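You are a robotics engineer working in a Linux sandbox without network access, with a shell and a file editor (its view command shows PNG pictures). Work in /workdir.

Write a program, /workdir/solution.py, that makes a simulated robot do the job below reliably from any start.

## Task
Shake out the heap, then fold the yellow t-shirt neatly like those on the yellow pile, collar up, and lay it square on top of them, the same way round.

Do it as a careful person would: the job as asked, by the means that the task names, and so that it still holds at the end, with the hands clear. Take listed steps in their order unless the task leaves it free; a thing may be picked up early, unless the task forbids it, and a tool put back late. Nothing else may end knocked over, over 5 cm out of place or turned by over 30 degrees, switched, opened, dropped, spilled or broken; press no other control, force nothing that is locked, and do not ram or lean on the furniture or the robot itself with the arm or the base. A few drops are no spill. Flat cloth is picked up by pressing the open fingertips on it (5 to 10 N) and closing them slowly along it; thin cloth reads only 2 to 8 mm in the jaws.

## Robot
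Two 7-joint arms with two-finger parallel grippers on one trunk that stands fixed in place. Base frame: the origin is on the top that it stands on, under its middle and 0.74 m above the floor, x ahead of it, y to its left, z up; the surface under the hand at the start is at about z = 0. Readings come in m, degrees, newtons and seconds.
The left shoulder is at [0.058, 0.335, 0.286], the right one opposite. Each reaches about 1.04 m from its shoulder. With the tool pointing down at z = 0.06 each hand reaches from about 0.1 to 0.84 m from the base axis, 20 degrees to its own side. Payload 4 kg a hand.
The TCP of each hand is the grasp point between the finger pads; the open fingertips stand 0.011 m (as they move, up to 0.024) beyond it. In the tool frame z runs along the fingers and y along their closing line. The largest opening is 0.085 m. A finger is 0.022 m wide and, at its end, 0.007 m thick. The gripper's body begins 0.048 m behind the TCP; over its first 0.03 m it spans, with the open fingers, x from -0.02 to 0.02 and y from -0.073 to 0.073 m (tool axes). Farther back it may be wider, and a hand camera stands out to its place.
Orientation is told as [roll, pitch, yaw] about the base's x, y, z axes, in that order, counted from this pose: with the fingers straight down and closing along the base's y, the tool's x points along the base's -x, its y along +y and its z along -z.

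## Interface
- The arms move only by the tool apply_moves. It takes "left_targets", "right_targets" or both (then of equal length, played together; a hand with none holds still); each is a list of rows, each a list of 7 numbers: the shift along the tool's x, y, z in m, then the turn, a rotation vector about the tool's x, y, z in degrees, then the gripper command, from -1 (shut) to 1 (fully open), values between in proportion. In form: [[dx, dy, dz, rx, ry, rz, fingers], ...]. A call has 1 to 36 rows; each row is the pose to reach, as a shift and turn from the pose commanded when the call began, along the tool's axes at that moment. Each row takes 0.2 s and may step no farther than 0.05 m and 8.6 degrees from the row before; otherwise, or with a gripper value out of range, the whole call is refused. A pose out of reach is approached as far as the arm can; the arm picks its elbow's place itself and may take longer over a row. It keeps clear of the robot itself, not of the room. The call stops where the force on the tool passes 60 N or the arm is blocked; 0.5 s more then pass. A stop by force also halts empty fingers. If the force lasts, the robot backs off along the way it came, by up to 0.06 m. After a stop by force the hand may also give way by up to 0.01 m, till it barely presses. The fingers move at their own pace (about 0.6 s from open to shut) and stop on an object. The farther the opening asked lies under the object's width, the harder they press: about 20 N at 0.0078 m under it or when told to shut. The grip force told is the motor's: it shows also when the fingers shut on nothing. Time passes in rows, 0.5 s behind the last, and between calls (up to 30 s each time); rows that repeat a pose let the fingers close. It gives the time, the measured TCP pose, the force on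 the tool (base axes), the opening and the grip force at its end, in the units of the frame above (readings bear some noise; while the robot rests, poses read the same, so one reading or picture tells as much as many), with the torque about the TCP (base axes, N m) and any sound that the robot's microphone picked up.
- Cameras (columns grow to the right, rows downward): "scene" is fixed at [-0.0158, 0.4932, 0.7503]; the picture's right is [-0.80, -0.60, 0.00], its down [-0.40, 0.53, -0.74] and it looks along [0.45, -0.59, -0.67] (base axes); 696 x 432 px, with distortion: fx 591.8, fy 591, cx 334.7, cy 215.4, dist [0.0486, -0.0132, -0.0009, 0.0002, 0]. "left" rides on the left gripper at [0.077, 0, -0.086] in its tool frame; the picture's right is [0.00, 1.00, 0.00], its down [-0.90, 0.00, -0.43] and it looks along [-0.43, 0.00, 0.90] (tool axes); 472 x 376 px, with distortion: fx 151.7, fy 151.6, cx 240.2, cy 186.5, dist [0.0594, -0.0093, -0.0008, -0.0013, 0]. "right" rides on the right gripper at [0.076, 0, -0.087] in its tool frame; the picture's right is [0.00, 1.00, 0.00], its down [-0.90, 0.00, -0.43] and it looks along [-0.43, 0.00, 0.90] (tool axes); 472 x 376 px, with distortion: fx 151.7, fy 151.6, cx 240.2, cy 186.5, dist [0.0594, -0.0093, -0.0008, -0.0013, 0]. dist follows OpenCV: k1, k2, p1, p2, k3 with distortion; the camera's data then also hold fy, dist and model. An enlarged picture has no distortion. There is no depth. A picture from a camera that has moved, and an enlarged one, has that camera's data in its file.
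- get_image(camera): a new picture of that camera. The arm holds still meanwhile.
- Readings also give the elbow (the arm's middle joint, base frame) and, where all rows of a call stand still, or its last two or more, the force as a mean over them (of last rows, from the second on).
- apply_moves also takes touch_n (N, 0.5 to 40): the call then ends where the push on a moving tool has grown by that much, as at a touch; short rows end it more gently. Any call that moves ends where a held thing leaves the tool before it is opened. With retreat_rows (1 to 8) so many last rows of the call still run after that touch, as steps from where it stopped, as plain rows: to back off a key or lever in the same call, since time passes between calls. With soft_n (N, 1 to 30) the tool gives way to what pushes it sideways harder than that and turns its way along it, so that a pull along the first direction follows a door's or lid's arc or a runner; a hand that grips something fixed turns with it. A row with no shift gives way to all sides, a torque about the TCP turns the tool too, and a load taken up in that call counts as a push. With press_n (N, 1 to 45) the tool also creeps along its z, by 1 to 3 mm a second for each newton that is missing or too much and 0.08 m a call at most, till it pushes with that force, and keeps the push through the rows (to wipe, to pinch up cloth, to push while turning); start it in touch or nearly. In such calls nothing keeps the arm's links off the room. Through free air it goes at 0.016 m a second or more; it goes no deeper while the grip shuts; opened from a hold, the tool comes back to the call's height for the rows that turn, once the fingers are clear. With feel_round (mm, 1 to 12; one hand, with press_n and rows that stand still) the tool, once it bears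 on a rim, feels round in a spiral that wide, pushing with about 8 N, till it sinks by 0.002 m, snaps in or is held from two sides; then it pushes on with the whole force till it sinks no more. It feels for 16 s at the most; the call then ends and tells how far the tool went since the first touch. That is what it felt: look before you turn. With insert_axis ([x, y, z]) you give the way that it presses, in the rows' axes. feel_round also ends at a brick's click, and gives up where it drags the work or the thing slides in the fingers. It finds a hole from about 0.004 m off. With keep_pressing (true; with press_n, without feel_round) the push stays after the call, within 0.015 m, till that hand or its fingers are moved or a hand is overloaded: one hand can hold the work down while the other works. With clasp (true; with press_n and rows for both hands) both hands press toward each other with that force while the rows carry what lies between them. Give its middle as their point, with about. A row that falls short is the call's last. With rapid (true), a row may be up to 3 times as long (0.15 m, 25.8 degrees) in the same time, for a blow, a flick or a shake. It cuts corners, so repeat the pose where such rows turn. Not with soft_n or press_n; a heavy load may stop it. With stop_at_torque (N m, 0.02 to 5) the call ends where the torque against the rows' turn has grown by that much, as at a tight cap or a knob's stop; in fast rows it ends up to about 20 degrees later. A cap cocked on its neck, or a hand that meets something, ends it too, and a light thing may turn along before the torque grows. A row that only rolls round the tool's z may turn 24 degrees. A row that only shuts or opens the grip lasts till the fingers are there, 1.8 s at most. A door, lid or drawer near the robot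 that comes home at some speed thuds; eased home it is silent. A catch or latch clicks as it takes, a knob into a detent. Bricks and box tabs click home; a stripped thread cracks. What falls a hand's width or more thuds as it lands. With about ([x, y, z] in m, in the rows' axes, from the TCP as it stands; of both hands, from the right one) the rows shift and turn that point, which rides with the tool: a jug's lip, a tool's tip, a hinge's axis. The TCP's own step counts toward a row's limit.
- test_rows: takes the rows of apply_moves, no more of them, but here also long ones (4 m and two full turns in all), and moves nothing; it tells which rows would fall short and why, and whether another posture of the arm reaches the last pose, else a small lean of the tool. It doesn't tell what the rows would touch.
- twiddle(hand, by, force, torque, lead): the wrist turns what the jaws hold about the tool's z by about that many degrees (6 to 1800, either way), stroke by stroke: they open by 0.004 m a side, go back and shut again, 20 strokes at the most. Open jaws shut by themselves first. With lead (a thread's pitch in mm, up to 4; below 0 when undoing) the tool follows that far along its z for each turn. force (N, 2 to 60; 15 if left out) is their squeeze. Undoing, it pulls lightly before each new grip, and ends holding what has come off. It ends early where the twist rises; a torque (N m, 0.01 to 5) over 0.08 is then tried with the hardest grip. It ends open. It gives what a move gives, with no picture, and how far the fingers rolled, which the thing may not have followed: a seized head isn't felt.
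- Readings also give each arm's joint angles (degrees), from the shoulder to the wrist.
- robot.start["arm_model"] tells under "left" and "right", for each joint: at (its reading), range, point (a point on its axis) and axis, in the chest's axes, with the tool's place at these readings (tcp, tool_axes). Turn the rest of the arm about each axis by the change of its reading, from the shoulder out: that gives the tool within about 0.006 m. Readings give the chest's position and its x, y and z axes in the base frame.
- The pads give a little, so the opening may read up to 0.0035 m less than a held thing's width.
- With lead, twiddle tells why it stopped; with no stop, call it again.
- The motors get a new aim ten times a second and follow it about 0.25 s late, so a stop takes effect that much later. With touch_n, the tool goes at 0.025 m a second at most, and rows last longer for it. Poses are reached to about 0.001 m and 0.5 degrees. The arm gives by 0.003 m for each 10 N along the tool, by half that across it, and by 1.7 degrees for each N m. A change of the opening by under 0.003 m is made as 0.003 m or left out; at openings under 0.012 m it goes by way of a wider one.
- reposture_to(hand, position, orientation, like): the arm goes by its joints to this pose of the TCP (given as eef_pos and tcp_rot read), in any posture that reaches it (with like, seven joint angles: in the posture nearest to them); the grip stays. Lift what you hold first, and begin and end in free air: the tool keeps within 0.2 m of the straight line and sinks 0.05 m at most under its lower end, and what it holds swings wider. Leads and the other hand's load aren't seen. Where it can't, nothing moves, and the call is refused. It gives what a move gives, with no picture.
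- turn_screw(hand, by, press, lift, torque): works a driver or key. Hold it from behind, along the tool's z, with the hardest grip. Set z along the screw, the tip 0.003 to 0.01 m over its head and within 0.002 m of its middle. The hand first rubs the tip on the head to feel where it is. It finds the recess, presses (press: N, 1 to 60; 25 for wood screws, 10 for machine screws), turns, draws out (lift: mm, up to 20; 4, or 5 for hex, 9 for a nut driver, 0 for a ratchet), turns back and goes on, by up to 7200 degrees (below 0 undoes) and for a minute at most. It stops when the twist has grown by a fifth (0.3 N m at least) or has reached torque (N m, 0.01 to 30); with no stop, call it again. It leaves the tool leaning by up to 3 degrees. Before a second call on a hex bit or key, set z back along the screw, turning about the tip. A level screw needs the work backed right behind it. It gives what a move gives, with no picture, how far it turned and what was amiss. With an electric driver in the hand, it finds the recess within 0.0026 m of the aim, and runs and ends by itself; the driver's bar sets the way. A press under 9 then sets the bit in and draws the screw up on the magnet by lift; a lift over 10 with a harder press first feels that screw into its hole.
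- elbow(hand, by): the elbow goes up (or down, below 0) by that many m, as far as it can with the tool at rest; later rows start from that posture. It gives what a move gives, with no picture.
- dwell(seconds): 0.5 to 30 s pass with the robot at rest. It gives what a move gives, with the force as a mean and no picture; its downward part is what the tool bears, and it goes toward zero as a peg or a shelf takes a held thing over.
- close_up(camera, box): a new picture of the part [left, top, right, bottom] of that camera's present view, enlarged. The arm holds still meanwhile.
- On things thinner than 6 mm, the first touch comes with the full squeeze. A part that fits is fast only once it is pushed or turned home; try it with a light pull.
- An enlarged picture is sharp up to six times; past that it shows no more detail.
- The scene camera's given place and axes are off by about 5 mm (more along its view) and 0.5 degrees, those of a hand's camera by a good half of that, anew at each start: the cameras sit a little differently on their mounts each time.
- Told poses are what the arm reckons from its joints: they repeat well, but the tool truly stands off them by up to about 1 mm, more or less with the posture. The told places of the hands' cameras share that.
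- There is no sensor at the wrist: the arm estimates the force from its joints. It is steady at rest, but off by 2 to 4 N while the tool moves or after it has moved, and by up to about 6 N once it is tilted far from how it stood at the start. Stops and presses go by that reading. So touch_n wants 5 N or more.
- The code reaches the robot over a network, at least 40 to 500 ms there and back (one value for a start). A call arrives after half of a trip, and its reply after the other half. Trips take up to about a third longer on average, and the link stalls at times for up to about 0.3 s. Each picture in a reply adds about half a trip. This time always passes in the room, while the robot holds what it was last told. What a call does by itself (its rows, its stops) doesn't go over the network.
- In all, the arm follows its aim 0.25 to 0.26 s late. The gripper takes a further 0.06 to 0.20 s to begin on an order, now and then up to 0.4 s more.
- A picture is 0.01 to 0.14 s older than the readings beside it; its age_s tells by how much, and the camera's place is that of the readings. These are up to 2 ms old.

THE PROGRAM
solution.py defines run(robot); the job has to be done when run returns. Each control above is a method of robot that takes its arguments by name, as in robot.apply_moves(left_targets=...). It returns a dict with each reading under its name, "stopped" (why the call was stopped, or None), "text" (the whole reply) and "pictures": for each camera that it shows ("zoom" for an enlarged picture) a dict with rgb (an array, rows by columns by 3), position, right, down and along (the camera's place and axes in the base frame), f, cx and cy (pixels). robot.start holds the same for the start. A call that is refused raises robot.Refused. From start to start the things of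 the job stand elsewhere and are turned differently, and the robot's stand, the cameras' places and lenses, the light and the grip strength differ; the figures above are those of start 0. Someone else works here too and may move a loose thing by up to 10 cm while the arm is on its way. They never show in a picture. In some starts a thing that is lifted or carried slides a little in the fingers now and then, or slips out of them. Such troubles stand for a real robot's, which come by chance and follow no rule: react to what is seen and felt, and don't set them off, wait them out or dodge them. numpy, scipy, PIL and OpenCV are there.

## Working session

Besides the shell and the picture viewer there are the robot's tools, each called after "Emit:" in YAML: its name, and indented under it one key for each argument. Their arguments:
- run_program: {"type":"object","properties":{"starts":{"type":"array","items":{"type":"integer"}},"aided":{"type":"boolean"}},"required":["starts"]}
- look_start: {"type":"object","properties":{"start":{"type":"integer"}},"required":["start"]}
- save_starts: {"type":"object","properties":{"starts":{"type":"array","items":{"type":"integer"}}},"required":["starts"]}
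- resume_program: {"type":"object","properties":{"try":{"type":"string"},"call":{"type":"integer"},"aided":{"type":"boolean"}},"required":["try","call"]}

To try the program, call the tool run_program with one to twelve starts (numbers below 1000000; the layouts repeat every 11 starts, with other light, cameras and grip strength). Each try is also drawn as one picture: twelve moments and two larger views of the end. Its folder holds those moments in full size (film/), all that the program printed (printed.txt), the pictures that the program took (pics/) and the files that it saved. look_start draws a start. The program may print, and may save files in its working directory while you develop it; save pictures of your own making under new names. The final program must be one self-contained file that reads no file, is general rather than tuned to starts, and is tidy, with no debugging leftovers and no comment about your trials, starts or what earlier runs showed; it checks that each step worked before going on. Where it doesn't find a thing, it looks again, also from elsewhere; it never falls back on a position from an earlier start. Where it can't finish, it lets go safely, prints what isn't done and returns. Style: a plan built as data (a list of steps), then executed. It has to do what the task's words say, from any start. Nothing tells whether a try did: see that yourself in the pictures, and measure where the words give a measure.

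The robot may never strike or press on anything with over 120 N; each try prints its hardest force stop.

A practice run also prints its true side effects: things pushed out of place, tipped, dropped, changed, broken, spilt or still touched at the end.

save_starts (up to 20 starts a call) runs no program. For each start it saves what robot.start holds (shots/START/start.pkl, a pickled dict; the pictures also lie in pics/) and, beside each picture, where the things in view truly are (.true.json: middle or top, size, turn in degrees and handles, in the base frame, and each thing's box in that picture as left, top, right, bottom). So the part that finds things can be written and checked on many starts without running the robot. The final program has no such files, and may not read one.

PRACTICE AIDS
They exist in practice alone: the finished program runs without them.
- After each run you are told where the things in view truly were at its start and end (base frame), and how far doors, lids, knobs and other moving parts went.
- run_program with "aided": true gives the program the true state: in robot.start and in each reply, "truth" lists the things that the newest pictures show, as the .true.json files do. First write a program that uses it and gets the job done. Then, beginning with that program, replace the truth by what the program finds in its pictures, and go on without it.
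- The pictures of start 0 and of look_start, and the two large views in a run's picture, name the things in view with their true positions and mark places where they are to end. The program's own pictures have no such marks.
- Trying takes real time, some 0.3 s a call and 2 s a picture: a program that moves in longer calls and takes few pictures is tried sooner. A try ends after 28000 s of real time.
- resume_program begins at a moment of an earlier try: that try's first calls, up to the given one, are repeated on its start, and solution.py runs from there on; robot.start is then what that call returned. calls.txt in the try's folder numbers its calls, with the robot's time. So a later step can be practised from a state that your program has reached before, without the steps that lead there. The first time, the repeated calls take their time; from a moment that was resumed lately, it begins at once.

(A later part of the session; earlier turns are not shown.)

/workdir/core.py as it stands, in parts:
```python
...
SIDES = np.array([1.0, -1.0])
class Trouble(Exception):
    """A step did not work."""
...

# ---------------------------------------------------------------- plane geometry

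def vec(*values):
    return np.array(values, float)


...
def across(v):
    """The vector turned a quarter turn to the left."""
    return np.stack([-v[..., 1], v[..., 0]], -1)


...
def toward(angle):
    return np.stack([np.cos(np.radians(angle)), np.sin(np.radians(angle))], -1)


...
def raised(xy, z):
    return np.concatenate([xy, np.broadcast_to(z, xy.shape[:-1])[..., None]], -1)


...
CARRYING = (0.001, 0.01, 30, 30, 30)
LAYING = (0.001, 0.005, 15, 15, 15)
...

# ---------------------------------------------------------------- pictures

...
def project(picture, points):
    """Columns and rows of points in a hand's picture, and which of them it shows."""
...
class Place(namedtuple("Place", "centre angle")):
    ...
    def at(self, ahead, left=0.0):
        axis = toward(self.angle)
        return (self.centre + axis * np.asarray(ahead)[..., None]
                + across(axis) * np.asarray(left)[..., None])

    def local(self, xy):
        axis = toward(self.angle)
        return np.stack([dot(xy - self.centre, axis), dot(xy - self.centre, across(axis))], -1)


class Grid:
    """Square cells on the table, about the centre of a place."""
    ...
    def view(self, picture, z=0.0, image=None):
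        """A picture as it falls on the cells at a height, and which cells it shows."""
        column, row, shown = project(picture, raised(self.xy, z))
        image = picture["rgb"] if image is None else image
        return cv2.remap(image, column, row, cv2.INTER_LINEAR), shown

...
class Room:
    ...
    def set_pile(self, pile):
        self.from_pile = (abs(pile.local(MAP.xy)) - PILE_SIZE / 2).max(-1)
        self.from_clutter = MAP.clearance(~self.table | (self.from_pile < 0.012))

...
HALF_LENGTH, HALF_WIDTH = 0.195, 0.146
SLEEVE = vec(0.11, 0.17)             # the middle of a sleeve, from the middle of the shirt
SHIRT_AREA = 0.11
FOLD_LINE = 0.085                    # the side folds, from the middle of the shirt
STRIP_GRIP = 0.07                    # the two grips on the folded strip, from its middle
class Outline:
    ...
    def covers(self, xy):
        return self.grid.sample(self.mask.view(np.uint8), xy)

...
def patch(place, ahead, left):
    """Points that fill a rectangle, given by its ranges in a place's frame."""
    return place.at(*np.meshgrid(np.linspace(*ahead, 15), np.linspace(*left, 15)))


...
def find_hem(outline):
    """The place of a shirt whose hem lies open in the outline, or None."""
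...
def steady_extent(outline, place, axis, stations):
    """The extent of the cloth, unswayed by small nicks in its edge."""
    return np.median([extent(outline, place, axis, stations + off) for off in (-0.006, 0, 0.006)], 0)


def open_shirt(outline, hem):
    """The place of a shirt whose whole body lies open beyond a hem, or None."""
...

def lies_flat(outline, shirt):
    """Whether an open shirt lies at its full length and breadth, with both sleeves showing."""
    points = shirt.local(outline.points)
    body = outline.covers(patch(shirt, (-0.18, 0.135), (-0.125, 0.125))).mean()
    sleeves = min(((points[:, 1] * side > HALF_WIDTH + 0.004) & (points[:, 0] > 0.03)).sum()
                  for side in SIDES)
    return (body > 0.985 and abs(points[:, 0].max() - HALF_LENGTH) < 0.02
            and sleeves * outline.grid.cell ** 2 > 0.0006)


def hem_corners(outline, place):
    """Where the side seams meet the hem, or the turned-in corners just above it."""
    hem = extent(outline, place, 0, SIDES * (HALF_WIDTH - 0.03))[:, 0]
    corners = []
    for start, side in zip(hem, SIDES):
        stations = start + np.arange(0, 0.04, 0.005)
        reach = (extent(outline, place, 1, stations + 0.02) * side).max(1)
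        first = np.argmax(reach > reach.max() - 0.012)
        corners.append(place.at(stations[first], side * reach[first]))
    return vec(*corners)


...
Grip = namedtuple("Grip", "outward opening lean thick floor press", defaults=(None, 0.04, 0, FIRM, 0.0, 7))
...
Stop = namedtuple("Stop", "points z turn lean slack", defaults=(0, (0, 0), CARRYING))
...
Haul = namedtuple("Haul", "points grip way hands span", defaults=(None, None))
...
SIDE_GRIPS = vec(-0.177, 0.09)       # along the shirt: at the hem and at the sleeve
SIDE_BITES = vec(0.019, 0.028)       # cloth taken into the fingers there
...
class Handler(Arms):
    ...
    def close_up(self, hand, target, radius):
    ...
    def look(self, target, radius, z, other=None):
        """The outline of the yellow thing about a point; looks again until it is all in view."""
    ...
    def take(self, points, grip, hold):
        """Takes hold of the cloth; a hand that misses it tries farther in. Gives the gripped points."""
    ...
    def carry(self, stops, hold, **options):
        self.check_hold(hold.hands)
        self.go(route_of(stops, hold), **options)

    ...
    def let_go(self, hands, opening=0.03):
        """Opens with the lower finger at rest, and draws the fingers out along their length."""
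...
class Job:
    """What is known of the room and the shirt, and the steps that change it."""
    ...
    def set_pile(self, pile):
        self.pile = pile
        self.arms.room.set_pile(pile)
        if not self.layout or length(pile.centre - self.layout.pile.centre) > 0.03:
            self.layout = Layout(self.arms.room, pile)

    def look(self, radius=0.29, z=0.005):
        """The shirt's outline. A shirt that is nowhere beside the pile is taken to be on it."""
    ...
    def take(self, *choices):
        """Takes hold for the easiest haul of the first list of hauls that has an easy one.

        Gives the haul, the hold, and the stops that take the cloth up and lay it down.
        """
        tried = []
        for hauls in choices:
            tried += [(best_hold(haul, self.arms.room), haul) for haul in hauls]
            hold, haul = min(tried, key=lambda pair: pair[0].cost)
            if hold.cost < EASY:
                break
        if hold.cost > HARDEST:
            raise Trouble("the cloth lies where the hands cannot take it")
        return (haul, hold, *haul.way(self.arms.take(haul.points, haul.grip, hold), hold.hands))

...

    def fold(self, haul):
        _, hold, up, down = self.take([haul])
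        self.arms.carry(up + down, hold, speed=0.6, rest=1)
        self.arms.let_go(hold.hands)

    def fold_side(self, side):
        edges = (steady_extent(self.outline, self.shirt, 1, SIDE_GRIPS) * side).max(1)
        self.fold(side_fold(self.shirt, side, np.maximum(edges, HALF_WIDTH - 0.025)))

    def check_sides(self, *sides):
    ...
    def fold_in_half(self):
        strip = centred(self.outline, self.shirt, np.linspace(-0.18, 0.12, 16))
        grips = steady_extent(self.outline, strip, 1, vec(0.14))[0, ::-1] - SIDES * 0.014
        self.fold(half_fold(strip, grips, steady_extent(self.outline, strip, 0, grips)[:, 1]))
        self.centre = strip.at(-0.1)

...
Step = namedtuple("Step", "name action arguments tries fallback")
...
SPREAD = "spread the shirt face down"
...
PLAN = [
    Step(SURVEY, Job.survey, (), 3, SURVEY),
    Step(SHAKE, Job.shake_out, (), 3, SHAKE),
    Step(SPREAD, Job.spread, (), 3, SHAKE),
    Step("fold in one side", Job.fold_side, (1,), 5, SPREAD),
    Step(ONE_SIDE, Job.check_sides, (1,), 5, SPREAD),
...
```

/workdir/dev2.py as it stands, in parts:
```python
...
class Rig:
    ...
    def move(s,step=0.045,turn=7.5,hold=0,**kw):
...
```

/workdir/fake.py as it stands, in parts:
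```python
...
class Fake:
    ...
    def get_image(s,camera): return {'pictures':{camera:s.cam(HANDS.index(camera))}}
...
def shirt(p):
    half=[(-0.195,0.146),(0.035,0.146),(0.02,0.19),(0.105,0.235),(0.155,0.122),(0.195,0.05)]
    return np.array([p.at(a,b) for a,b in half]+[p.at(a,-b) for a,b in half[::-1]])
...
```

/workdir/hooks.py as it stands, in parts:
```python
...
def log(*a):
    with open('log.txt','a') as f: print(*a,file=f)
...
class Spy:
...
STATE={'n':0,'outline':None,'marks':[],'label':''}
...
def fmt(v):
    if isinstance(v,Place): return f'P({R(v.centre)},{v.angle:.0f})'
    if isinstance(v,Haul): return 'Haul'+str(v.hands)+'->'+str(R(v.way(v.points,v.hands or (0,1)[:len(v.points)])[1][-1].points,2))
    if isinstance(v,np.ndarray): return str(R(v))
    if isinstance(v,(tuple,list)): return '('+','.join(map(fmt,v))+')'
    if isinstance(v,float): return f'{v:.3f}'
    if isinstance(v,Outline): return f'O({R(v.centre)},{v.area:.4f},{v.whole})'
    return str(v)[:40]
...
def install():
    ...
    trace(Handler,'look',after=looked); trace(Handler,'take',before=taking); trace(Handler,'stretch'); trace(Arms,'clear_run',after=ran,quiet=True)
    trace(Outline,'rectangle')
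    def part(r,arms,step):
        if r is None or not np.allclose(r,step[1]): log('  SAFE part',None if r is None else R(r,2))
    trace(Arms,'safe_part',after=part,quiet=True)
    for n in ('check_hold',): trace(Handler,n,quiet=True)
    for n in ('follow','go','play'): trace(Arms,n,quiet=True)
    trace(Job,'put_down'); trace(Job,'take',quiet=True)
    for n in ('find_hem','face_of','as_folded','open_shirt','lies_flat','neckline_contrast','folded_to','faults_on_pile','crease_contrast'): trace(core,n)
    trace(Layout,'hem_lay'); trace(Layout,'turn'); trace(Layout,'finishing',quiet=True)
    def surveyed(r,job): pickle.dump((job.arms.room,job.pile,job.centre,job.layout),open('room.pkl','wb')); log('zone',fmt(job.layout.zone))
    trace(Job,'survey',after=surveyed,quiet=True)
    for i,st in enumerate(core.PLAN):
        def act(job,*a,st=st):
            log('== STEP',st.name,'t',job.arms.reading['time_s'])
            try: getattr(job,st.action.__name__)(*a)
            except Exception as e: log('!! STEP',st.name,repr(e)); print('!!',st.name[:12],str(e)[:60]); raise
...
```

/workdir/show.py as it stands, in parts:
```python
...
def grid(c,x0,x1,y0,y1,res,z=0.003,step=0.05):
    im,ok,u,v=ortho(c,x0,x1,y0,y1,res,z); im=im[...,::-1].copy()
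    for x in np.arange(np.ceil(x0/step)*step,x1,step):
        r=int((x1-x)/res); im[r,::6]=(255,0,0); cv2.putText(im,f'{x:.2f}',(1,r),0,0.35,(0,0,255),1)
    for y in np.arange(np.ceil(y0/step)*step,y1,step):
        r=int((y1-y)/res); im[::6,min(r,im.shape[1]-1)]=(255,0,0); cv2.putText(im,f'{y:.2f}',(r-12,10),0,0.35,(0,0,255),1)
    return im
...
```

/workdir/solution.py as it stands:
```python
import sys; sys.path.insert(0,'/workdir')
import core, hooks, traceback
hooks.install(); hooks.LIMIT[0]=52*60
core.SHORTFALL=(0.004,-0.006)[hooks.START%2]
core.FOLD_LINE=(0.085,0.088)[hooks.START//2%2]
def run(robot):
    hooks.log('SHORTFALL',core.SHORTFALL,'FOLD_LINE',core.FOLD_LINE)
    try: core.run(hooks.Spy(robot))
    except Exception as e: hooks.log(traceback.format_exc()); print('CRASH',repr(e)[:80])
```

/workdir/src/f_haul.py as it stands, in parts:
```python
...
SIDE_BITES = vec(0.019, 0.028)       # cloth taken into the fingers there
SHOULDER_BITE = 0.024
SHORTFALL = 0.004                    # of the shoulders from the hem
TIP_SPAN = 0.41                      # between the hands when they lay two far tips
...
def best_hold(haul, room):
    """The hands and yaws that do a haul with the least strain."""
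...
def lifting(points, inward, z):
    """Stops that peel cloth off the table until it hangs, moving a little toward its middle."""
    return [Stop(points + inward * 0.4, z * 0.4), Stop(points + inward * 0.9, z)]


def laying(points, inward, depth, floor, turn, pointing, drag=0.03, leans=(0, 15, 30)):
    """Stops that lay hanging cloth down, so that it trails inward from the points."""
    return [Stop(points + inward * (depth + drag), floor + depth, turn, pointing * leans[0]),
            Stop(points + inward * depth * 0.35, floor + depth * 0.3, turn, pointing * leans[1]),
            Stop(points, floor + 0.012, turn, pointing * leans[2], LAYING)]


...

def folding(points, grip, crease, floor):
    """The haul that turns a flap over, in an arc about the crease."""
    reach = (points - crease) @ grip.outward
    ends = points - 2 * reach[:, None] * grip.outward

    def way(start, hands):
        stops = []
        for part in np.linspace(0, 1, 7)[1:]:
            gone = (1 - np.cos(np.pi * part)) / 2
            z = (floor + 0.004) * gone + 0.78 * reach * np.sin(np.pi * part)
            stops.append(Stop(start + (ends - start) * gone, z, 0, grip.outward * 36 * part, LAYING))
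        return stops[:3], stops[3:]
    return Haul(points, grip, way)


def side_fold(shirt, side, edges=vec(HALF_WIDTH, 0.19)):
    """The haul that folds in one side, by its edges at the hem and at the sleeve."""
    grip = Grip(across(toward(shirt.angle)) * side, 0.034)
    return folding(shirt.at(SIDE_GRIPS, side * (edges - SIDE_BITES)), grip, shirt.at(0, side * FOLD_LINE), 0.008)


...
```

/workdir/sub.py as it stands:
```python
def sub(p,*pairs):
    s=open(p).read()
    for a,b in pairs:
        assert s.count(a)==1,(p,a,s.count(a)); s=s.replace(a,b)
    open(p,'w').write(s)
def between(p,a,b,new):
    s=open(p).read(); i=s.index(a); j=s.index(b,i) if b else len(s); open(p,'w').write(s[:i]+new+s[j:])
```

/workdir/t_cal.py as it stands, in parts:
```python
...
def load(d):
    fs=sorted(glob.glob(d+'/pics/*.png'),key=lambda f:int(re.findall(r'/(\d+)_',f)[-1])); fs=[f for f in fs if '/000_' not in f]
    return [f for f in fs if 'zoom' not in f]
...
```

```bash
cd /workdir && cat > rs.py <<'EOF'
"""helpers for resumed experiments"""
import core, hooks, traceback, pickle, glob, os
from core import *
from hooks import log, STATE
hooks.install()
def resume(robot,run='026'):
    spy=hooks.Spy(robot); k=hooks.START
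    spy.start=dict(pickle.load(open(f'/workdir/shots/{k%11}/start.pkl','rb')),**robot.start)
    job=Job(spy); room,job.pile,_,job.layout=pickle.load(open(f'/workdir/runs/{run}_start{k}/room.pkl','rb'))
    room.set_pile(job.pile); job.arms.room=room; job.centre=job.layout.zone.centre
    return job
N=[0]
def snap(job,xy,tag=''):
    r=job.arms.robot; p=r.start.get('scene') or r.get_image(camera='scene')['pictures']['scene']; r.start['scene']=p
    c,w,_=project(p,raised(xy+toward(np.arange(0,360,30))*.27,.05)); h,wd=p['rgb'].shape[:2]
    box=np.clip((c.min(),w.min(),c.max(),w.max()),0,(wd,h)*2).astype(int).tolist()
    im=r.close_up(camera='scene',box=box)['pictures']['zoom']['rgb'][...,::-1].copy(); N[0]+=1
    cv2.putText(im,tag,(4,20),0,.7,(0,0,255),2); cv2.imwrite(f'x{N[0]:02d}.png',im)
def top(job,shirt,tag=''):
    o=job.look(); p=shirt.local(o.points); a=[((p[:,1]*s>HALF_WIDTH+.004)&(p[:,0]>.0)).sum()*4e-2 for s in SIDES]
    g=Grid(shirt,.26,.26/200); im=np.ascontiguousarray(g.view(o.picture,.005)[0][::-1,::-1,::-1]); N[0]+=1
    cv2.putText(im,f'{tag} {a[0]:.0f} {a[1]:.0f}',(4,20),0,.7,(0,0,255),2); cv2.imwrite(f'x{N[0]:02d}.png',im); log('AREAS',tag,a); return o
def tug(job,shirt,sides,track,closing='u',opening=.03,snaps=(),speed=1):
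    """track: (u, v, z, outward lean) ; first is the grip"""
    sides=vec(*sides); out=sides[:,None]*across(toward(shirt.angle))
    stops=[Stop(shirt.at(u+0*sides,v*sides),z,0,out*l,LAYING) for u,v,z,l in track]
    way=toward(shirt.angle) if closing=='u' else out
    haul=Haul(stops[0].points-way*opening*.2,Grip(way,opening),lambda p,h:(stops[:2],stops[2:]))
    _,hold,_,_=job.take([haul]); at=1
    for k in sorted({*snaps,len(stops)-1}):
        job.arms.carry(stops[at:k+1],hold,speed=speed); at=k+1
        if k in snaps: snap(job,shirt.centre,f'stop {k}')
    job.arms.let_go(hold.hands)
EOF
cat > e7.py <<'EOF'
import sys; sys.path.insert(0,'/workdir')
from rs import *
def run(robot):
    try:
        job=resume(robot); o=job.look(); shirt=open_shirt(o,find_hem(o)); snap(job,shirt.centre,'start')
        tug(job,shirt,[1],[(.11,.115,0,0),(.10,.10,.11,0),(.11,.04,.03,0),(.11,.115,.012,0)],snaps=(1,2))
        tug(job,shirt,[-1],[(.11,.125,0,0),(.10,.105,.08,45),(.11,.11,.03,45),(.11,.125,.012,20)],snaps=(1,2))
        top(job,shirt,'end')
    except Exception as e: hooks.log(traceback.format_exc()); print('CRASH',repr(e)[:80])
EOF
cp e7.py solution.py; cat > xs.sh <<'EOF'
cd /workdir; d=$(ls -dt runs/*_start* | head -1); echo $d; python3 tools.py tmp/m.png ${1:-3} ${2:-1} $d/x*.png
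EOF
cat tools.py | head -30
```

```text
import sys, cv2, numpy as np, glob
def montage(files,out,cols=3,scale=1.0,label=True):
    ims=[cv2.imread(f) if isinstance(f,str) else f for f in files]
    ims=[cv2.resize(i,None,fx=scale,fy=scale,interpolation=cv2.INTER_AREA if scale<1 else cv2.INTER_CUBIC) for i in ims]
    H=max(i.shape[0] for i in ims); W=max(i.shape[1] for i in ims)
    rows=(len(ims)+cols-1)//cols
    g=np.zeros((rows*H,min(cols,len(ims))*W,3),np.uint8)
    for k,i in enumerate(ims):
        y,x=k//cols*H,k%cols*W
        g[y:y+i.shape[0],x:x+i.shape[1]]=i
        if label and isinstance(files[k],str):
            p=files[k].split('/'); t=p[-1][:-4]
            if label=='run': t=[q for q in p if 'start' in q][0]+' '+t
            cv2.putText(g,t,(x+3,y+13),0,0.45,(0,0,0),3); cv2.putText(g,t,(x+3,y+13),0,0.45,(255,255,255),1)
    cv2.imwrite(out,g)
if __name__=='__main__':
    out,cols,scale=sys.argv[1],int(sys.argv[2]),float(sys.argv[3])
    fs=sys.argv[4:]
    montage(fs,out,cols,scale,'run' if len({f.split('/')[1] for f in fs})>1 and fs[0].startswith('runs') else True)
```

Emit:
resume_program:
  try: "026_start175"
  call: 91
  aided: true

```text
start 175: the program ran to its end; ended at 254 s after 26 calls; force stops 0; side effects: none; picture: runs/027_start175/film.png
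truly, at the start (base frame, m): yellow t-shirt middle [0.228, -0.189, 0.035], its own corners (two of the hem, then the upper outer ends) [[0.207, -0.1, 0.015], [0.194, -0.184, 0.002], [0.156, -0.259, 0.001], [0.318, -0.15, 0.004]], the middle of its top edge [0.269, -0.275, 0.004], 22% lying open; folded yellow t-shirt middle [0.361, 0.22, 0.03], turned -83.0 degrees; folded yellow t-shirt middle [0.355, 0.227, 0.01], turned -85.0 degrees
truly, at the end (base frame, m): yellow t-shirt middle [0.39, -0.084, 0.006], its own corners (two of the hem, then the upper outer ends) [[0.553, 0.101, 0.002], [0.596, -0.175, 0.011], [0.34, -0.295, 0.015], [0.288, 0.042, 0.001]], the middle of its top edge [0.243, -0.13, 0.003], 85% lying open; folded yellow t-shirt middle [0.361, 0.22, 0.03], turned -83.0 degrees; folded yellow t-shirt middle [0.355, 0.227, 0.01], turned -85.0 degrees
```

```bash
cd /workdir && bash xs.sh
```

```text
runs/027_start175
```

View /workdir/tmp/m.png

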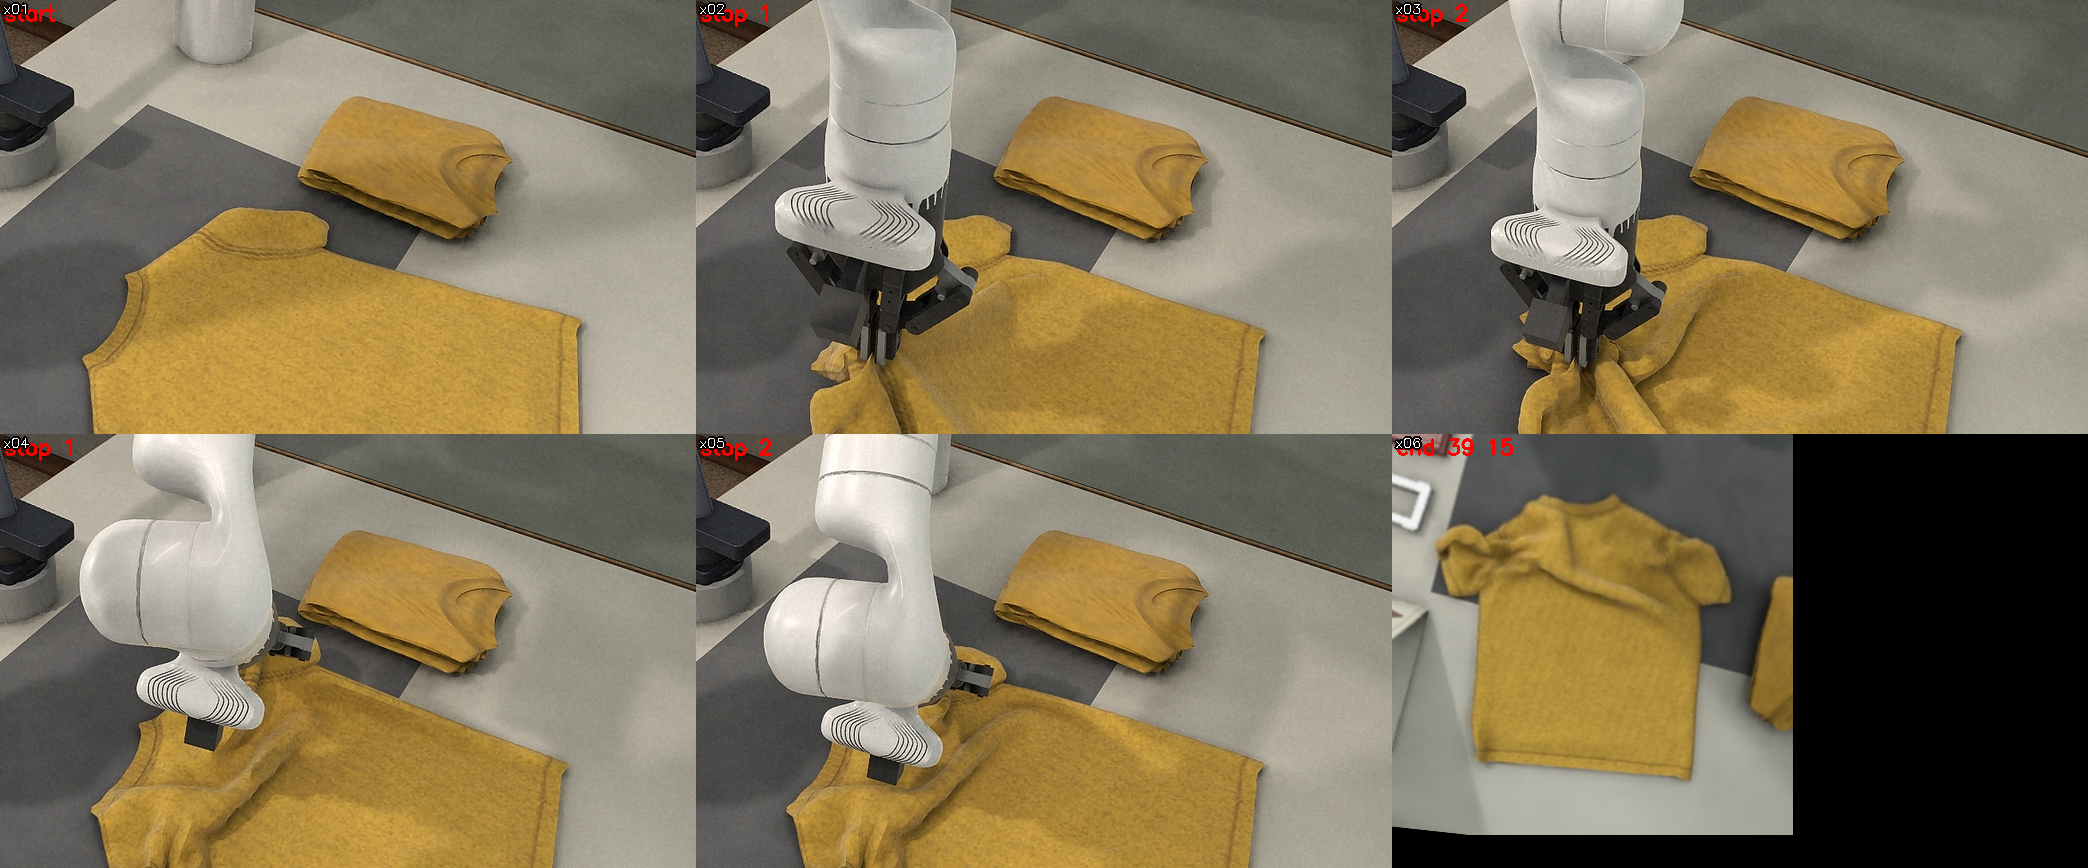

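```bash
cd /workdir && cat >> rs.py <<'EOF'
def side_move(job,o,shirt,side,track,snaps=(),speed=1,stations=SIDE_GRIPS):
    """track: (outward shift, z, outward lean)"""
    edges=(steady_extent(o,shirt,1,stations)*side).max(1); out=across(toward(shirt.angle))*side
    pts=shirt.at(stations,side*(edges-SIDE_BITES))
    def way(p,h):
        stops=[Stop(p+out*d,z,0,out*l,LAYING if np.min(z)<.05 else CARRYING) for d,z,l in track]
        return stops[:2],stops[2:]
    _,hold,up,down=job.take([Haul(pts,Grip(out,.034),way)]); stops=up+down; at=0
    for k in sorted({*snaps,len(stops)-1}):
        job.arms.carry(stops[at:k+1],hold,speed=speed); at=k+1
        if k in snaps: snap(job,shirt.centre,f'stop {k}')
    job.arms.let_go(hold.hands)
def again(job,shirt,tag):
    o=top(job,shirt,tag); h=find_hem(o); return o,(h and open_shirt(o,h)) or shirt
EOF
cat > e7.py <<'EOF'
import sys; sys.path.insert(0,'/workdir')
from rs import *
def run(robot):
    try:
        job=resume(robot); o=job.look(); shirt=open_shirt(o,find_hem(o))
        side_move(job,o,shirt,1,[(0,.02,0),(.04,.02,0),(.065,.012,0)])
        o,shirt=again(job,shirt,'drag')
        side_move(job,o,shirt,-1,[(-.12,.16,0),(-.28,.38,0),(-.36,.39,0),(-.33,.34,0),(-.08,.12,15),(.05,.012,30)],snaps=(2,))
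        o,shirt=again(job,shirt,'side lay')
        side_move(job,o,shirt,1,[(-.12,.16,0),(-.28,.38,0),(-.42,.43,0),(-.40,.38,0),(-.13,.12,15),(0,.012,30)],snaps=(2,))
        o,shirt=again(job,shirt,'side lay 2')
    except Exception as e: hooks.log(traceback.format_exc()); print('CRASH',repr(e)[:80])
EOF
cp e7.py solution.py
```

```text
(no output)
```

Emit:
resume_program:
  try: "026_start175"
  call: 91

```text
start 175: the program ran to its end; ended at 294 s after 39 calls; force stops 0; side effects: none; picture: runs/028_start175/film.png
truly, at the start (base frame, m): yellow t-shirt middle [0.228, -0.189, 0.035], its own corners (two of the hem, then the upper outer ends) [[0.207, -0.1, 0.015], [0.194, -0.184, 0.002], [0.156, -0.259, 0.001], [0.318, -0.15, 0.004]], the middle of its top edge [0.269, -0.275, 0.004], 22% lying open; folded yellow t-shirt middle [0.361, 0.22, 0.03], turned -83.0 degrees; folded yellow t-shirt middle [0.355, 0.227, 0.01], turned -85.0 degrees
truly, at the end (base frame, m): yellow t-shirt middle [0.417, -0.084, 0.004], its own corners (two of the hem, then the upper outer ends) [[0.576, 0.105, 0.002], [0.644, -0.175, 0.004], [0.412, -0.249, 0.001], [0.271, 0.103, 0.011]], the middle of its top edge [0.248, -0.132, 0.003], 96% lying open; folded yellow t-shirt middle [0.361, 0.22, 0.03], turned -83.0 degrees; folded yellow t-shirt middle [0.355, 0.227, 0.01], turned -85.0 degrees
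```

```bash
cd /workdir && bash xs.sh 3 0.8
```

```text
runs/028_start175
```

View /workdir/tmp/m.png

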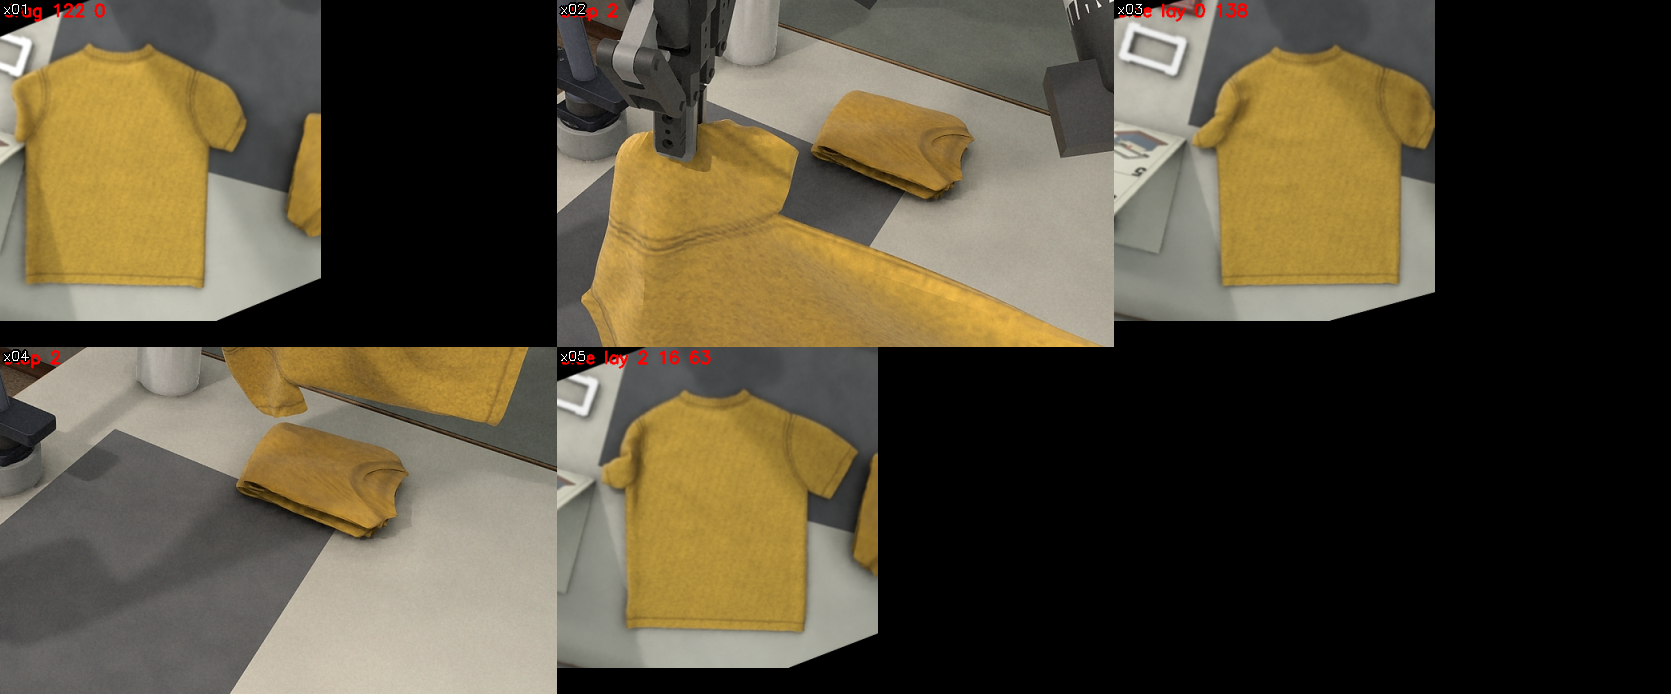

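```bash
cd /workdir && cat > ed.py <<'EOF'
from sub import *
sub('src/a_base.py',('''# ---------------------------------------------------------------- plane geometry''','''class Awkward(Trouble):
    """Cloth lies where the hands cannot take it."""


# ---------------------------------------------------------------- plane geometry'''))
sub('src/e_cloth.py',('''SHIRT_AREA = 0.11
''','''SLEEVE_END = 0.232                   # and its far end
SHIRT_AREA, SLEEVE_AREA = 0.11, 0.006
'''))
between('src/e_cloth.py','def lies_flat','def hem_corners','''def lies_flat(outline, shirt):
    """Whether the body of an open shirt lies at its full length and breadth."""
    body = outline.covers(patch(shirt, (-0.18, 0.135), (-0.125, 0.125))).mean()
    return body > 0.985 and abs(shirt.local(outline.points)[:, 0].max() - HALF_LENGTH) < 0.02


def sleeves_out(outline, shirt):
    """The share of either sleeve that shows beside the body of an open shirt."""
    ahead, left = shirt.local(outline.points).T
    cells = ((left * SIDES[:, None] > HALF_WIDTH + 0.004) & (ahead > -0.01)).sum(1)
    return cells * outline.grid.cell ** 2 / SLEEVE_AREA


def side_edges(outline, shirt, side, stations):
    """How far one side of an open shirt lies from its middle, at stations along it."""
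    return np.maximum((steady_extent(outline, shirt, 1, stations) * side).max(1), HALF_WIDTH - 0.025)


''')
sub('src/f_haul.py',('''    return [Stop(points + inward * (depth + drag), floor + depth, turn, pointing * leans[0]),
            Stop(points + inward * depth * 0.35, floor + depth * 0.3, turn, pointing * leans[1]),
''','''    trail = inward * np.reshape(depth, (-1, 1))
    return [Stop(points + trail + inward * drag, floor + depth, turn, pointing * leans[0]),
            Stop(points + trail * 0.35, floor + depth * 0.3, turn, pointing * leans[1]),
'''),
('''def folding(points''','''def side_grip(shirt, side, edges):
    """The points and the grip for taking one side, by its edges at the hem and at the sleeve."""
    return shirt.at(SIDE_GRIPS, side * (edges - SIDE_BITES)), Grip(across(toward(shirt.angle)) * side, 0.034)


def by_side(shirt, side, edges=FLAT_EDGES):
    """The haul that lifts a shirt by one side and lays it back, so that the other sleeve trails out flat."""
    points, grip = side_grip(shirt, side, edges)
    depth, far = edges - SIDE_BITES + SLEEVE_END, shirt.at(SIDE_GRIPS + (0.015, 0), -side * FLAT_EDGES)

    def way(start, hands):
        return (lifting(start, far - start, depth + 0.02),
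                laying(start, (far - start) / depth[:, None], depth, 0.0, 0, grip.outward, 0.02))
    return Haul(points, grip, way)


def folding(points'''),
('''def side_fold(shirt, side, edges=vec(HALF_WIDTH, 0.19)):
    """The haul that folds in one side, by its edges at the hem and at the sleeve."""
    grip = Grip(across(toward(shirt.angle)) * side, 0.034)
    return folding(shirt.at(SIDE_GRIPS, side * (edges - SIDE_BITES)), grip, shirt.at(0, side * FOLD_LINE), 0.008)
''','''def side_fold(shirt, side, edges=FLAT_EDGES):
    return folding(*side_grip(shirt, side, edges), shirt.at(0, side * FOLD_LINE), 0.008)
'''),
('''SHOULDER_BITE = 0.024
''','''FLAT_EDGES = vec(HALF_WIDTH, SLEEVE_END)
SHOULDER_BITE = 0.024
'''))
sub('src/i_job.py',('''            raise Trouble("the cloth lies where the hands cannot take it")''','''            raise Awkward("the cloth lies where the hands cannot take it")'''),
('''    def fold(self, haul):
        _, hold, up, down = self.take([haul])
        self.arms.carry(up + down, hold, speed=0.6, rest=1)
        self.arms.let_go(hold.hands)

    def fold_side(self, side):
        edges = (steady_extent(self.outline, self.shirt, 1, SIDE_GRIPS) * side).max(1)
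        self.fold(side_fold(self.shirt, side, np.maximum(edges, HALF_WIDTH - 0.025)))
''','''    def move(self, *hauls, speed=0.6):
        """Does the easiest of some hauls, gently."""
        _, hold, up, down = self.take(hauls)
        self.arms.carry(up + down, hold, speed=speed, rest=1)
        self.arms.let_go(hold.hands)

    def on_side(self, haul, side):
        return haul(self.shirt, side, side_edges(self.outline, self.shirt, side, SIDE_GRIPS))

    def unroll_sleeves(self):
        with contextlib.suppress(Awkward):
            for _ in range(4):
                rolled = SIDES[sleeves_out(self.outline, self.shirt) < 0.82]
                if not len(rolled):
                    return
                self.move(*(self.on_side(by_side, -side) for side in rolled), speed=0.9)
                self.outline = self.look()
                hem = find_hem(self.outline)
                self.shirt = hem and open_shirt(self.outline, hem)
                if not (self.shirt and lies_flat(self.outline, self.shirt)):
                    raise Trouble("the shirt no longer lies flat")
        if sleeves_out(self.outline, self.shirt).min() < 0.28 and not self.last_try:
            raise Trouble("a sleeve stays tucked in")

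    def fold_side(self, side):
        self.move(self.on_side(side_fold, side))
'''),('self.fold(half_fold','self.move(half_fold'),
('''    Step("fold in one side"''','''    Step("unroll the sleeves", Job.unroll_sleeves, (), 6, SPREAD),
    Step("fold in one side"'''))
sub('hooks.py',("'crease_contrast')","'crease_contrast','sleeves_out')"))
EOF
python3 ed.py && ./build.sh && cat > e7.py <<'EOF'
import sys; sys.path.insert(0,'/workdir')
from rs import *
def run(robot):
    try:
        job=resume(robot); o=job.outline=job.look(); job.shirt=open_shirt(o,find_hem(o))
        for st in core.PLAN[3:]: st.action(job,*st.arguments)
    except Exception as e: hooks.log(traceback.format_exc()); print('CRASH',repr(e)[:80])
EOF
cp e7.py solution.py; cat > t_x.py <<'EOF'
import pickle,core,hooks,glob
from core import *
for k in range(173,184):
    room,pile,c,layout=pickle.load(open(f'runs/026_start{k}/room.pkl','rb')); room.set_pile(pile)
    print(k%11,end=' ')
    for i in layout.flat[0].argsort()[:4]:
        p=layout.places[i]; print(hooks.fmt(p),round(layout.flat[0][i]),[round(best_hold(f(p,s),room).cost) for f in (by_side,side_fold) for s in SIDES],end=' | ')
    print()
EOF
OMP_NUM_THREADS=1 OPENBLAS_NUM_THREADS=1 python3 t_x.py
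```

```text
8 P([0.34, -0.06],210) 35 [9, 7, 10, 6] | P([0.39, -0.06],195) 48 [20, 40, 17, 32] | P([0.44, -0.04],285) 55 [35, 109, 39, 5] | P([0.45, 0.01],225) 69 [28, 25, 28, 1] | 
9 P([0.4, 0.23],120) 48 [11, 13, 9, 16] | P([0.33, 0.16],225) 51 [10, 31, 5, 31] | P([0.38, 0.16],210) 52 [13, 13, 7, 13] | P([0.33, 0.19],150) 59 [5, 15, 3, 17] | 
10 P([0.4, -0.07],195) 46 [135, 6, 134, 4] | P([0.33, -0.1],210) 64 [48, 131, 48, 133] | P([0.25, -0.07],255) 84 [8, 67, 11, 58] | P([0.28, -0.09],270) 90 [2, 16, 7, 17] | 
0 P([0.46, -0.03],240) 38 [1, 3, 3, 1] | P([0.44, -0.06],225) 40 [91, 55, 80, 10] | P([0.37, -0.12],210) 41 [153, 22, 150, 21] | P([0.5, -0.04],165) 67 [8, 18, 8, 13] | 
1 P([0.39, 0.21],120) 39 [9, 5, 7, 8] | P([0.33, 0.16],225) 54 [13, 32, 7, 32] | P([0.38, 0.17],210) 54 [22, 16, 10, 15] | P([0.47, 0.25],105) 61 [18, 22, 13, 26] | 
2 P([0.48, 0.13],105) 17 [170, 1, 172, 3] | P([0.46, 0.09],90) 22 [12, 2, 10, 5] | P([0.46, 0.07],180) 40 [18, 59, 16, 13] | P([0.5, 0.12],135) 41 [5, 31, 4, 32] | 
3 P([0.51, 0.16],105) 28 [95, 11, 93, 13] | P([0.48, 0.07],135) 49 [4, 14, 2, 15] | P([0.47, 0.08],165) 49 [6, 20, 6, 17] | P([0.49, 0.12],150) 53 [6, 31, 6, 31] | 
4 P([0.4, -0.05],240) 18 [2, 6, 5, 2] | P([0.39, -0.11],210) 22 [13, 48, 14, 37] | P([0.36, -0.07],225) 22 [10, 12, 12, 3] | P([0.46, -0.01],180) 23 [188, 255, 6, 4] | 
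5 P([0.43, -0.06],240) 27 [4, 11, 6, 4] | P([0.35, -0.11],225) 34 [23, 17, 25, 5] | P([0.49, -0.07],180) 38 [58, 17, 23, 13] | P([0.37, -0.13],210) 39 [17, 3, 17, 1] | 
6 P([0.35, -0.09],210) 53 [75, 96, 75, 93] | P([0.36, -0.07],195) 93 [23, 348, 23, 28] | P([0.22, -0.09],255) 100 [11, 51, 15, 46] | P([0.32, -0.12],225) 159 [243, 420, 243, 404] | 
7 P([0.35, -0.06],210) 36 [38, 11, 39, 10] | P([0.38, -0.04],195) 42 [8, 2, 6, 0] | P([0.3, -0.05],255) 54 [3, 17, 5, 22] | P([0.35, -0.05],120) 63 [7, 3, 7, 9] | 
```

Emit:
resume_program:
  try: "026_start175"
  call: 91
  aided: true

```text
start 175: the program ran to its end; ended at 344 s after 56 calls; force stops 0; side effects: none; picture: runs/029_start175/film.png
truly, at the start (base frame, m): yellow t-shirt middle [0.228, -0.189, 0.035], its own corners (two of the hem, then the upper outer ends) [[0.207, -0.1, 0.015], [0.194, -0.184, 0.002], [0.156, -0.259, 0.001], [0.318, -0.15, 0.004]], the middle of its top edge [0.269, -0.275, 0.004], 22% lying open; folded yellow t-shirt middle [0.361, 0.22, 0.03], turned -83.0 degrees; folded yellow t-shirt middle [0.355, 0.227, 0.01], turned -85.0 degrees
truly, at the end (base frame, m): yellow t-shirt middle [0.403, -0.037, 0.006], its own corners (two of the hem, then the upper outer ends) [[0.573, 0.107, 0.002], [0.611, -0.069, 0.015], [0.313, -0.021, 0.019], [0.28, 0.117, 0.002]], the middle of its top edge [0.24, -0.109, 0.002], 73% lying open; folded yellow t-shirt middle [0.361, 0.22, 0.03], turned -83.0 degrees; folded yellow t-shirt middle [0.355, 0.227, 0.01], turned -85.0 degrees
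!! fold in the  the arms found no way
CRASH Trouble('the arms found no way')
```

```bash
cd /workdir && d=$(ls -dt runs/*_start* | head -1); grep -E "^(<|!|==|> take)" $d/log.txt | grep -v -E "neckline|rectangle" | cut -c1-170; python3 tools.py tmp/m.png 5 1.1 $d/v*.png
```

```text
< look O([0.412, -0.067],0.1125,True)
== STEP unroll the sleeves t 222.4
< sleeves_out [0.407, 0.461]
> take [[0.546, 0.095], [0.282, 0.049]] ([-0.251, 0.968],0.034,0,0.001,0.000,7) (4.173,(0,1),[194.53, 194.53]) 
< take [[0.546, 0.103], [0.282, 0.059]]
< look O([0.415, -0.065],0.1139,True)
< find_hem P([0.41, -0.055],-165)
< open_shirt P([0.41, -0.064],-164)
< lies_flat True
< sleeves_out [0.745, 0.5]
> take [[0.547, 0.1], [0.283, 0.048]] ([-0.283, 0.959],0.034,0,0.001,0.000,7) (4.528,(0,1),[196.449, 196.449]) 
< take [[0.546, 0.106], [0.28, 0.057]]
< look O([0.408, -0.06],0.1127,True)
< find_hem P([0.403, -0.045],-166)
< open_shirt P([0.406, -0.057],-165)
< lies_flat True
< sleeves_out [0.812, 0.495]
> take [[0.546, 0.101], [0.281, 0.059]] ([-0.263, 0.965],0.034,0,0.001,0.000,7) (5.228,(0,1),[195.227, 195.227]) 
< take [[0.547, 0.107], [0.281, 0.065]]
< look O([0.409, -0.06],0.1154,True)
< find_hem P([0.404, -0.045],-167)
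< open_shirt P([0.407, -0.055],-167)
< lies_flat True
< sleeves_out [1.009, 0.501]
> take [[0.605, -0.123], [0.363, -0.262]] ([0.23, -0.973],0.034,0,0.001,0.000,7) (16.067,(0,1),[193.287, 193.287]) 
< take [[0.609, -0.134], [0.364, -0.269]]
< look O([0.415, -0.062],0.1150,True)
< find_hem P([0.412, -0.055],-167)
< open_shirt P([0.412, -0.06],-166)
< lies_flat True
< sleeves_out [0.997, 0.725]
== STEP fold in one side t 325.4
> take [[0.611, -0.127], [0.371, -0.267]] ([0.241, -0.971],0.034,0,0.001,0.000,7) (20.695,(0,1),[193.929, 193.929]) 
< take [[0.615, -0.137], [0.372, -0.274]]
== STEP see that one side is folded t 340.0
< look O([0.414, -0.024],0.0860,True)
< folded_to True
== STEP fold in the other side t 343.8
> take [[0.558, 0.089], [0.285, 0.079]] ([-0.241, 0.971],0.034,0,0.001,0.000,7) (157.484,(1,0),[193.929, 13.929]) 
! go Trouble('the arms found no way')
!! STEP fold in the other side Trouble('the arms found no way')
```

View /workdir/tmp/m.png

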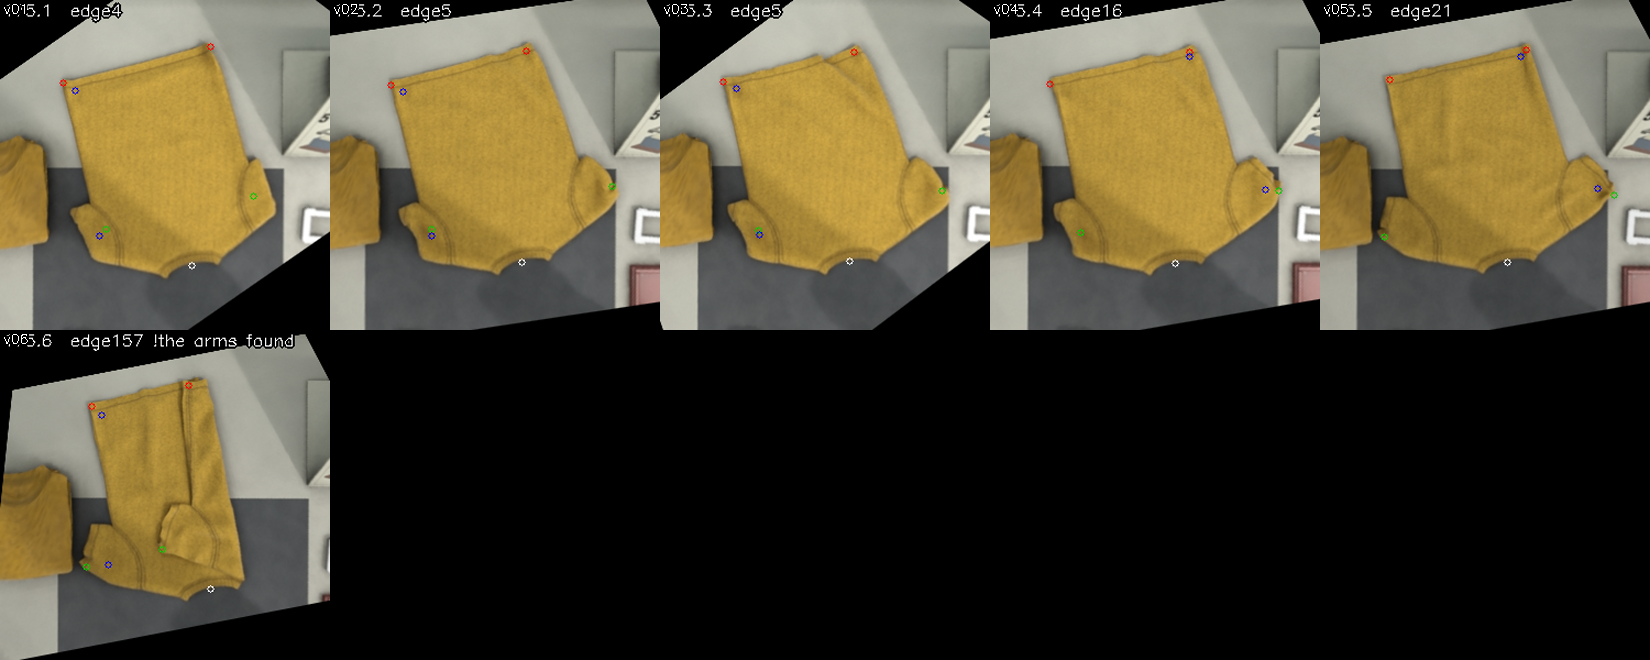

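```bash
cd /workdir && grep -A12 "== STEP fold in the other" runs/029_start175/log.txt | cut -c1-220; cat > ed.py <<'EOF'
from sub import *
between('src/f_haul.py','def by_side','def folding','''def by_side(shirt, side, edges=FLAT_EDGES):
    """The haul that lifts a shirt by one side and lays it back, so that the other sleeve trails out flat."""
    points, grip = side_grip(shirt, side, edges)
    held, far = edges - SIDE_BITES, shirt.at(SIDE_GRIPS + (0.012, 0), -side * vec(0.19, 0.27))

    def way(start, hands):
        z = held + SLEEVE_END + 0.035
        return (lifting(start, far - start, z) + [Stop(far, z)],
                laying(start, -grip.outward, held + HALF_WIDTH, 0.0, 0, grip.outward, 0.02))
    return Haul(points, grip, way)


''')
sub('src/i_job.py',('''        self.arms.carry(up + down, hold, speed=speed, rest=1)
''','''        self.arms.carry(up, hold, speed=speed, rest=3)
        self.arms.carry(down, hold, speed=speed, rest=1)
'''))
EOF
python3 ed.py && ./build.sh && cat > e7.py <<'EOF'
import sys; sys.path.insert(0,'/workdir')
from rs import *
core.SIDE_BITES[1]=.036
def run(robot):
    try:
        job=resume(robot); o=job.outline=job.look(); job.shirt=open_shirt(o,find_hem(o))
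        for st in core.PLAN[3:]: st.action(job,*st.arguments)
    except Exception as e: hooks.log(traceback.format_exc()); print('CRASH',repr(e)[:80])
EOF
cp e7.py solution.py; cat > ls.sh <<'EOF'
cd /workdir; d=${D:-$(ls -dt runs/*_start* | head -1)}; echo $d; grep -E "^(<|!|==|> take)" $d/log.txt | grep -v -E "neckline|rectangle|find_hem|< take|< look|open_shirt" | cut -c1-150; grep truth $d/log.txt | awk '{printf "%s ",$NF}'; python3 tools.py tmp/m.png ${1:-5} ${2:-1.1} $d/v*.png
EOF
```

```text
== STEP fold in the other side t 343.8
> take [[0.558, 0.089], [0.285, 0.079]] ([-0.241, 0.971],0.034,0,0.001,0.000,7) (157.484,(1,0),[193.929, 13.929]) 
  strain 3.4 pileL0 103 at 11 of 12 [[0.28, 0.09, 0.0, 42.55, 11.4, 9.97], [0.55, 0.11, 0.01, 194.01, -0.02, -0.0]]
  strain 3.4 pileL0 103 at 14 of 15 [[0.28, 0.09, 0.0, 42.49, 11.43, 9.97], [0.55, 0.11, 0.0, 194.01, -0.01, 0.0]]
  strain 3.4 pileL0 103 at 19 of 20 [[0.28, 0.09, 0.01, 42.59, 11.4, 10.0], [0.55, 0.11, 0.01, 194.0, 0.04, 0.01]]
! go Trouble('the arms found no way')
!! STEP fold in the other side Trouble('the arms found no way')
Traceback (most recent call last):
  File "solution.py", line 6, in run
    for st in core.PLAN[3:]: st.action(job,*st.arguments)
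                             ~~~~~~~~~^^^^^^^^^^^^^^^^^^^
  File "/workdir/hooks.py", line 96, in act
    try: getattr(job,st.action.__name__)(*a)
```

Emit:
resume_program:
  try: "026_start175"
  call: 91
  aided: true

```text
start 175: the program ran to its end; ended at 247 s after 12 calls; force stops 0; side effects: none; picture: runs/030_start175/film.png
truly, at the start (base frame, m): yellow t-shirt middle [0.228, -0.189, 0.035], its own corners (two of the hem, then the upper outer ends) [[0.207, -0.1, 0.015], [0.194, -0.184, 0.002], [0.156, -0.259, 0.001], [0.318, -0.15, 0.004]], the middle of its top edge [0.269, -0.275, 0.004], 22% lying open; folded yellow t-shirt middle [0.361, 0.22, 0.03], turned -83.0 degrees; folded yellow t-shirt middle [0.355, 0.227, 0.01], turned -85.0 degrees
truly, at the end (base frame, m): yellow t-shirt middle [0.408, -0.075, 0.004], its own corners (two of the hem, then the upper outer ends) [[0.574, 0.112, 0.004], [0.632, -0.161, 0.012], [0.361, -0.237, 0.004], [0.268, 0.117, 0.012]], the middle of its top edge [0.237, -0.118, 0.002], 97% lying open; folded yellow t-shirt middle [0.361, 0.22, 0.03], turned -83.0 degrees; folded yellow t-shirt middle [0.355, 0.227, 0.01], turned -85.0 degrees
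!! unroll the s the arms found no way
CRASH Trouble('the arms found no way')
```

```bash
cd /workdir && bash ls.sh
```

```text
runs/030_start175
== STEP unroll the sleeves t 222.4
< sleeves_out [0.407, 0.461]
> take [[0.607, -0.139], [0.353, -0.225]] ([0.251, -0.968],0.034,0,0.001,0.000,7) (5.480,(0,1),[194.53, 194.53]) 
< lies_flat True
< sleeves_out [0.373, 0.943]
> take [[0.56, 0.089], [0.29, 0.071]] ([-0.23, 0.973],0.034,0,0.001,0.000,7) (186.266,(0,1),[13.325, 193.325]) 
! go Trouble('the arms found no way')
!! STEP unroll the sleeves Trouble('the arms found no way')
0.024 0.028 
```

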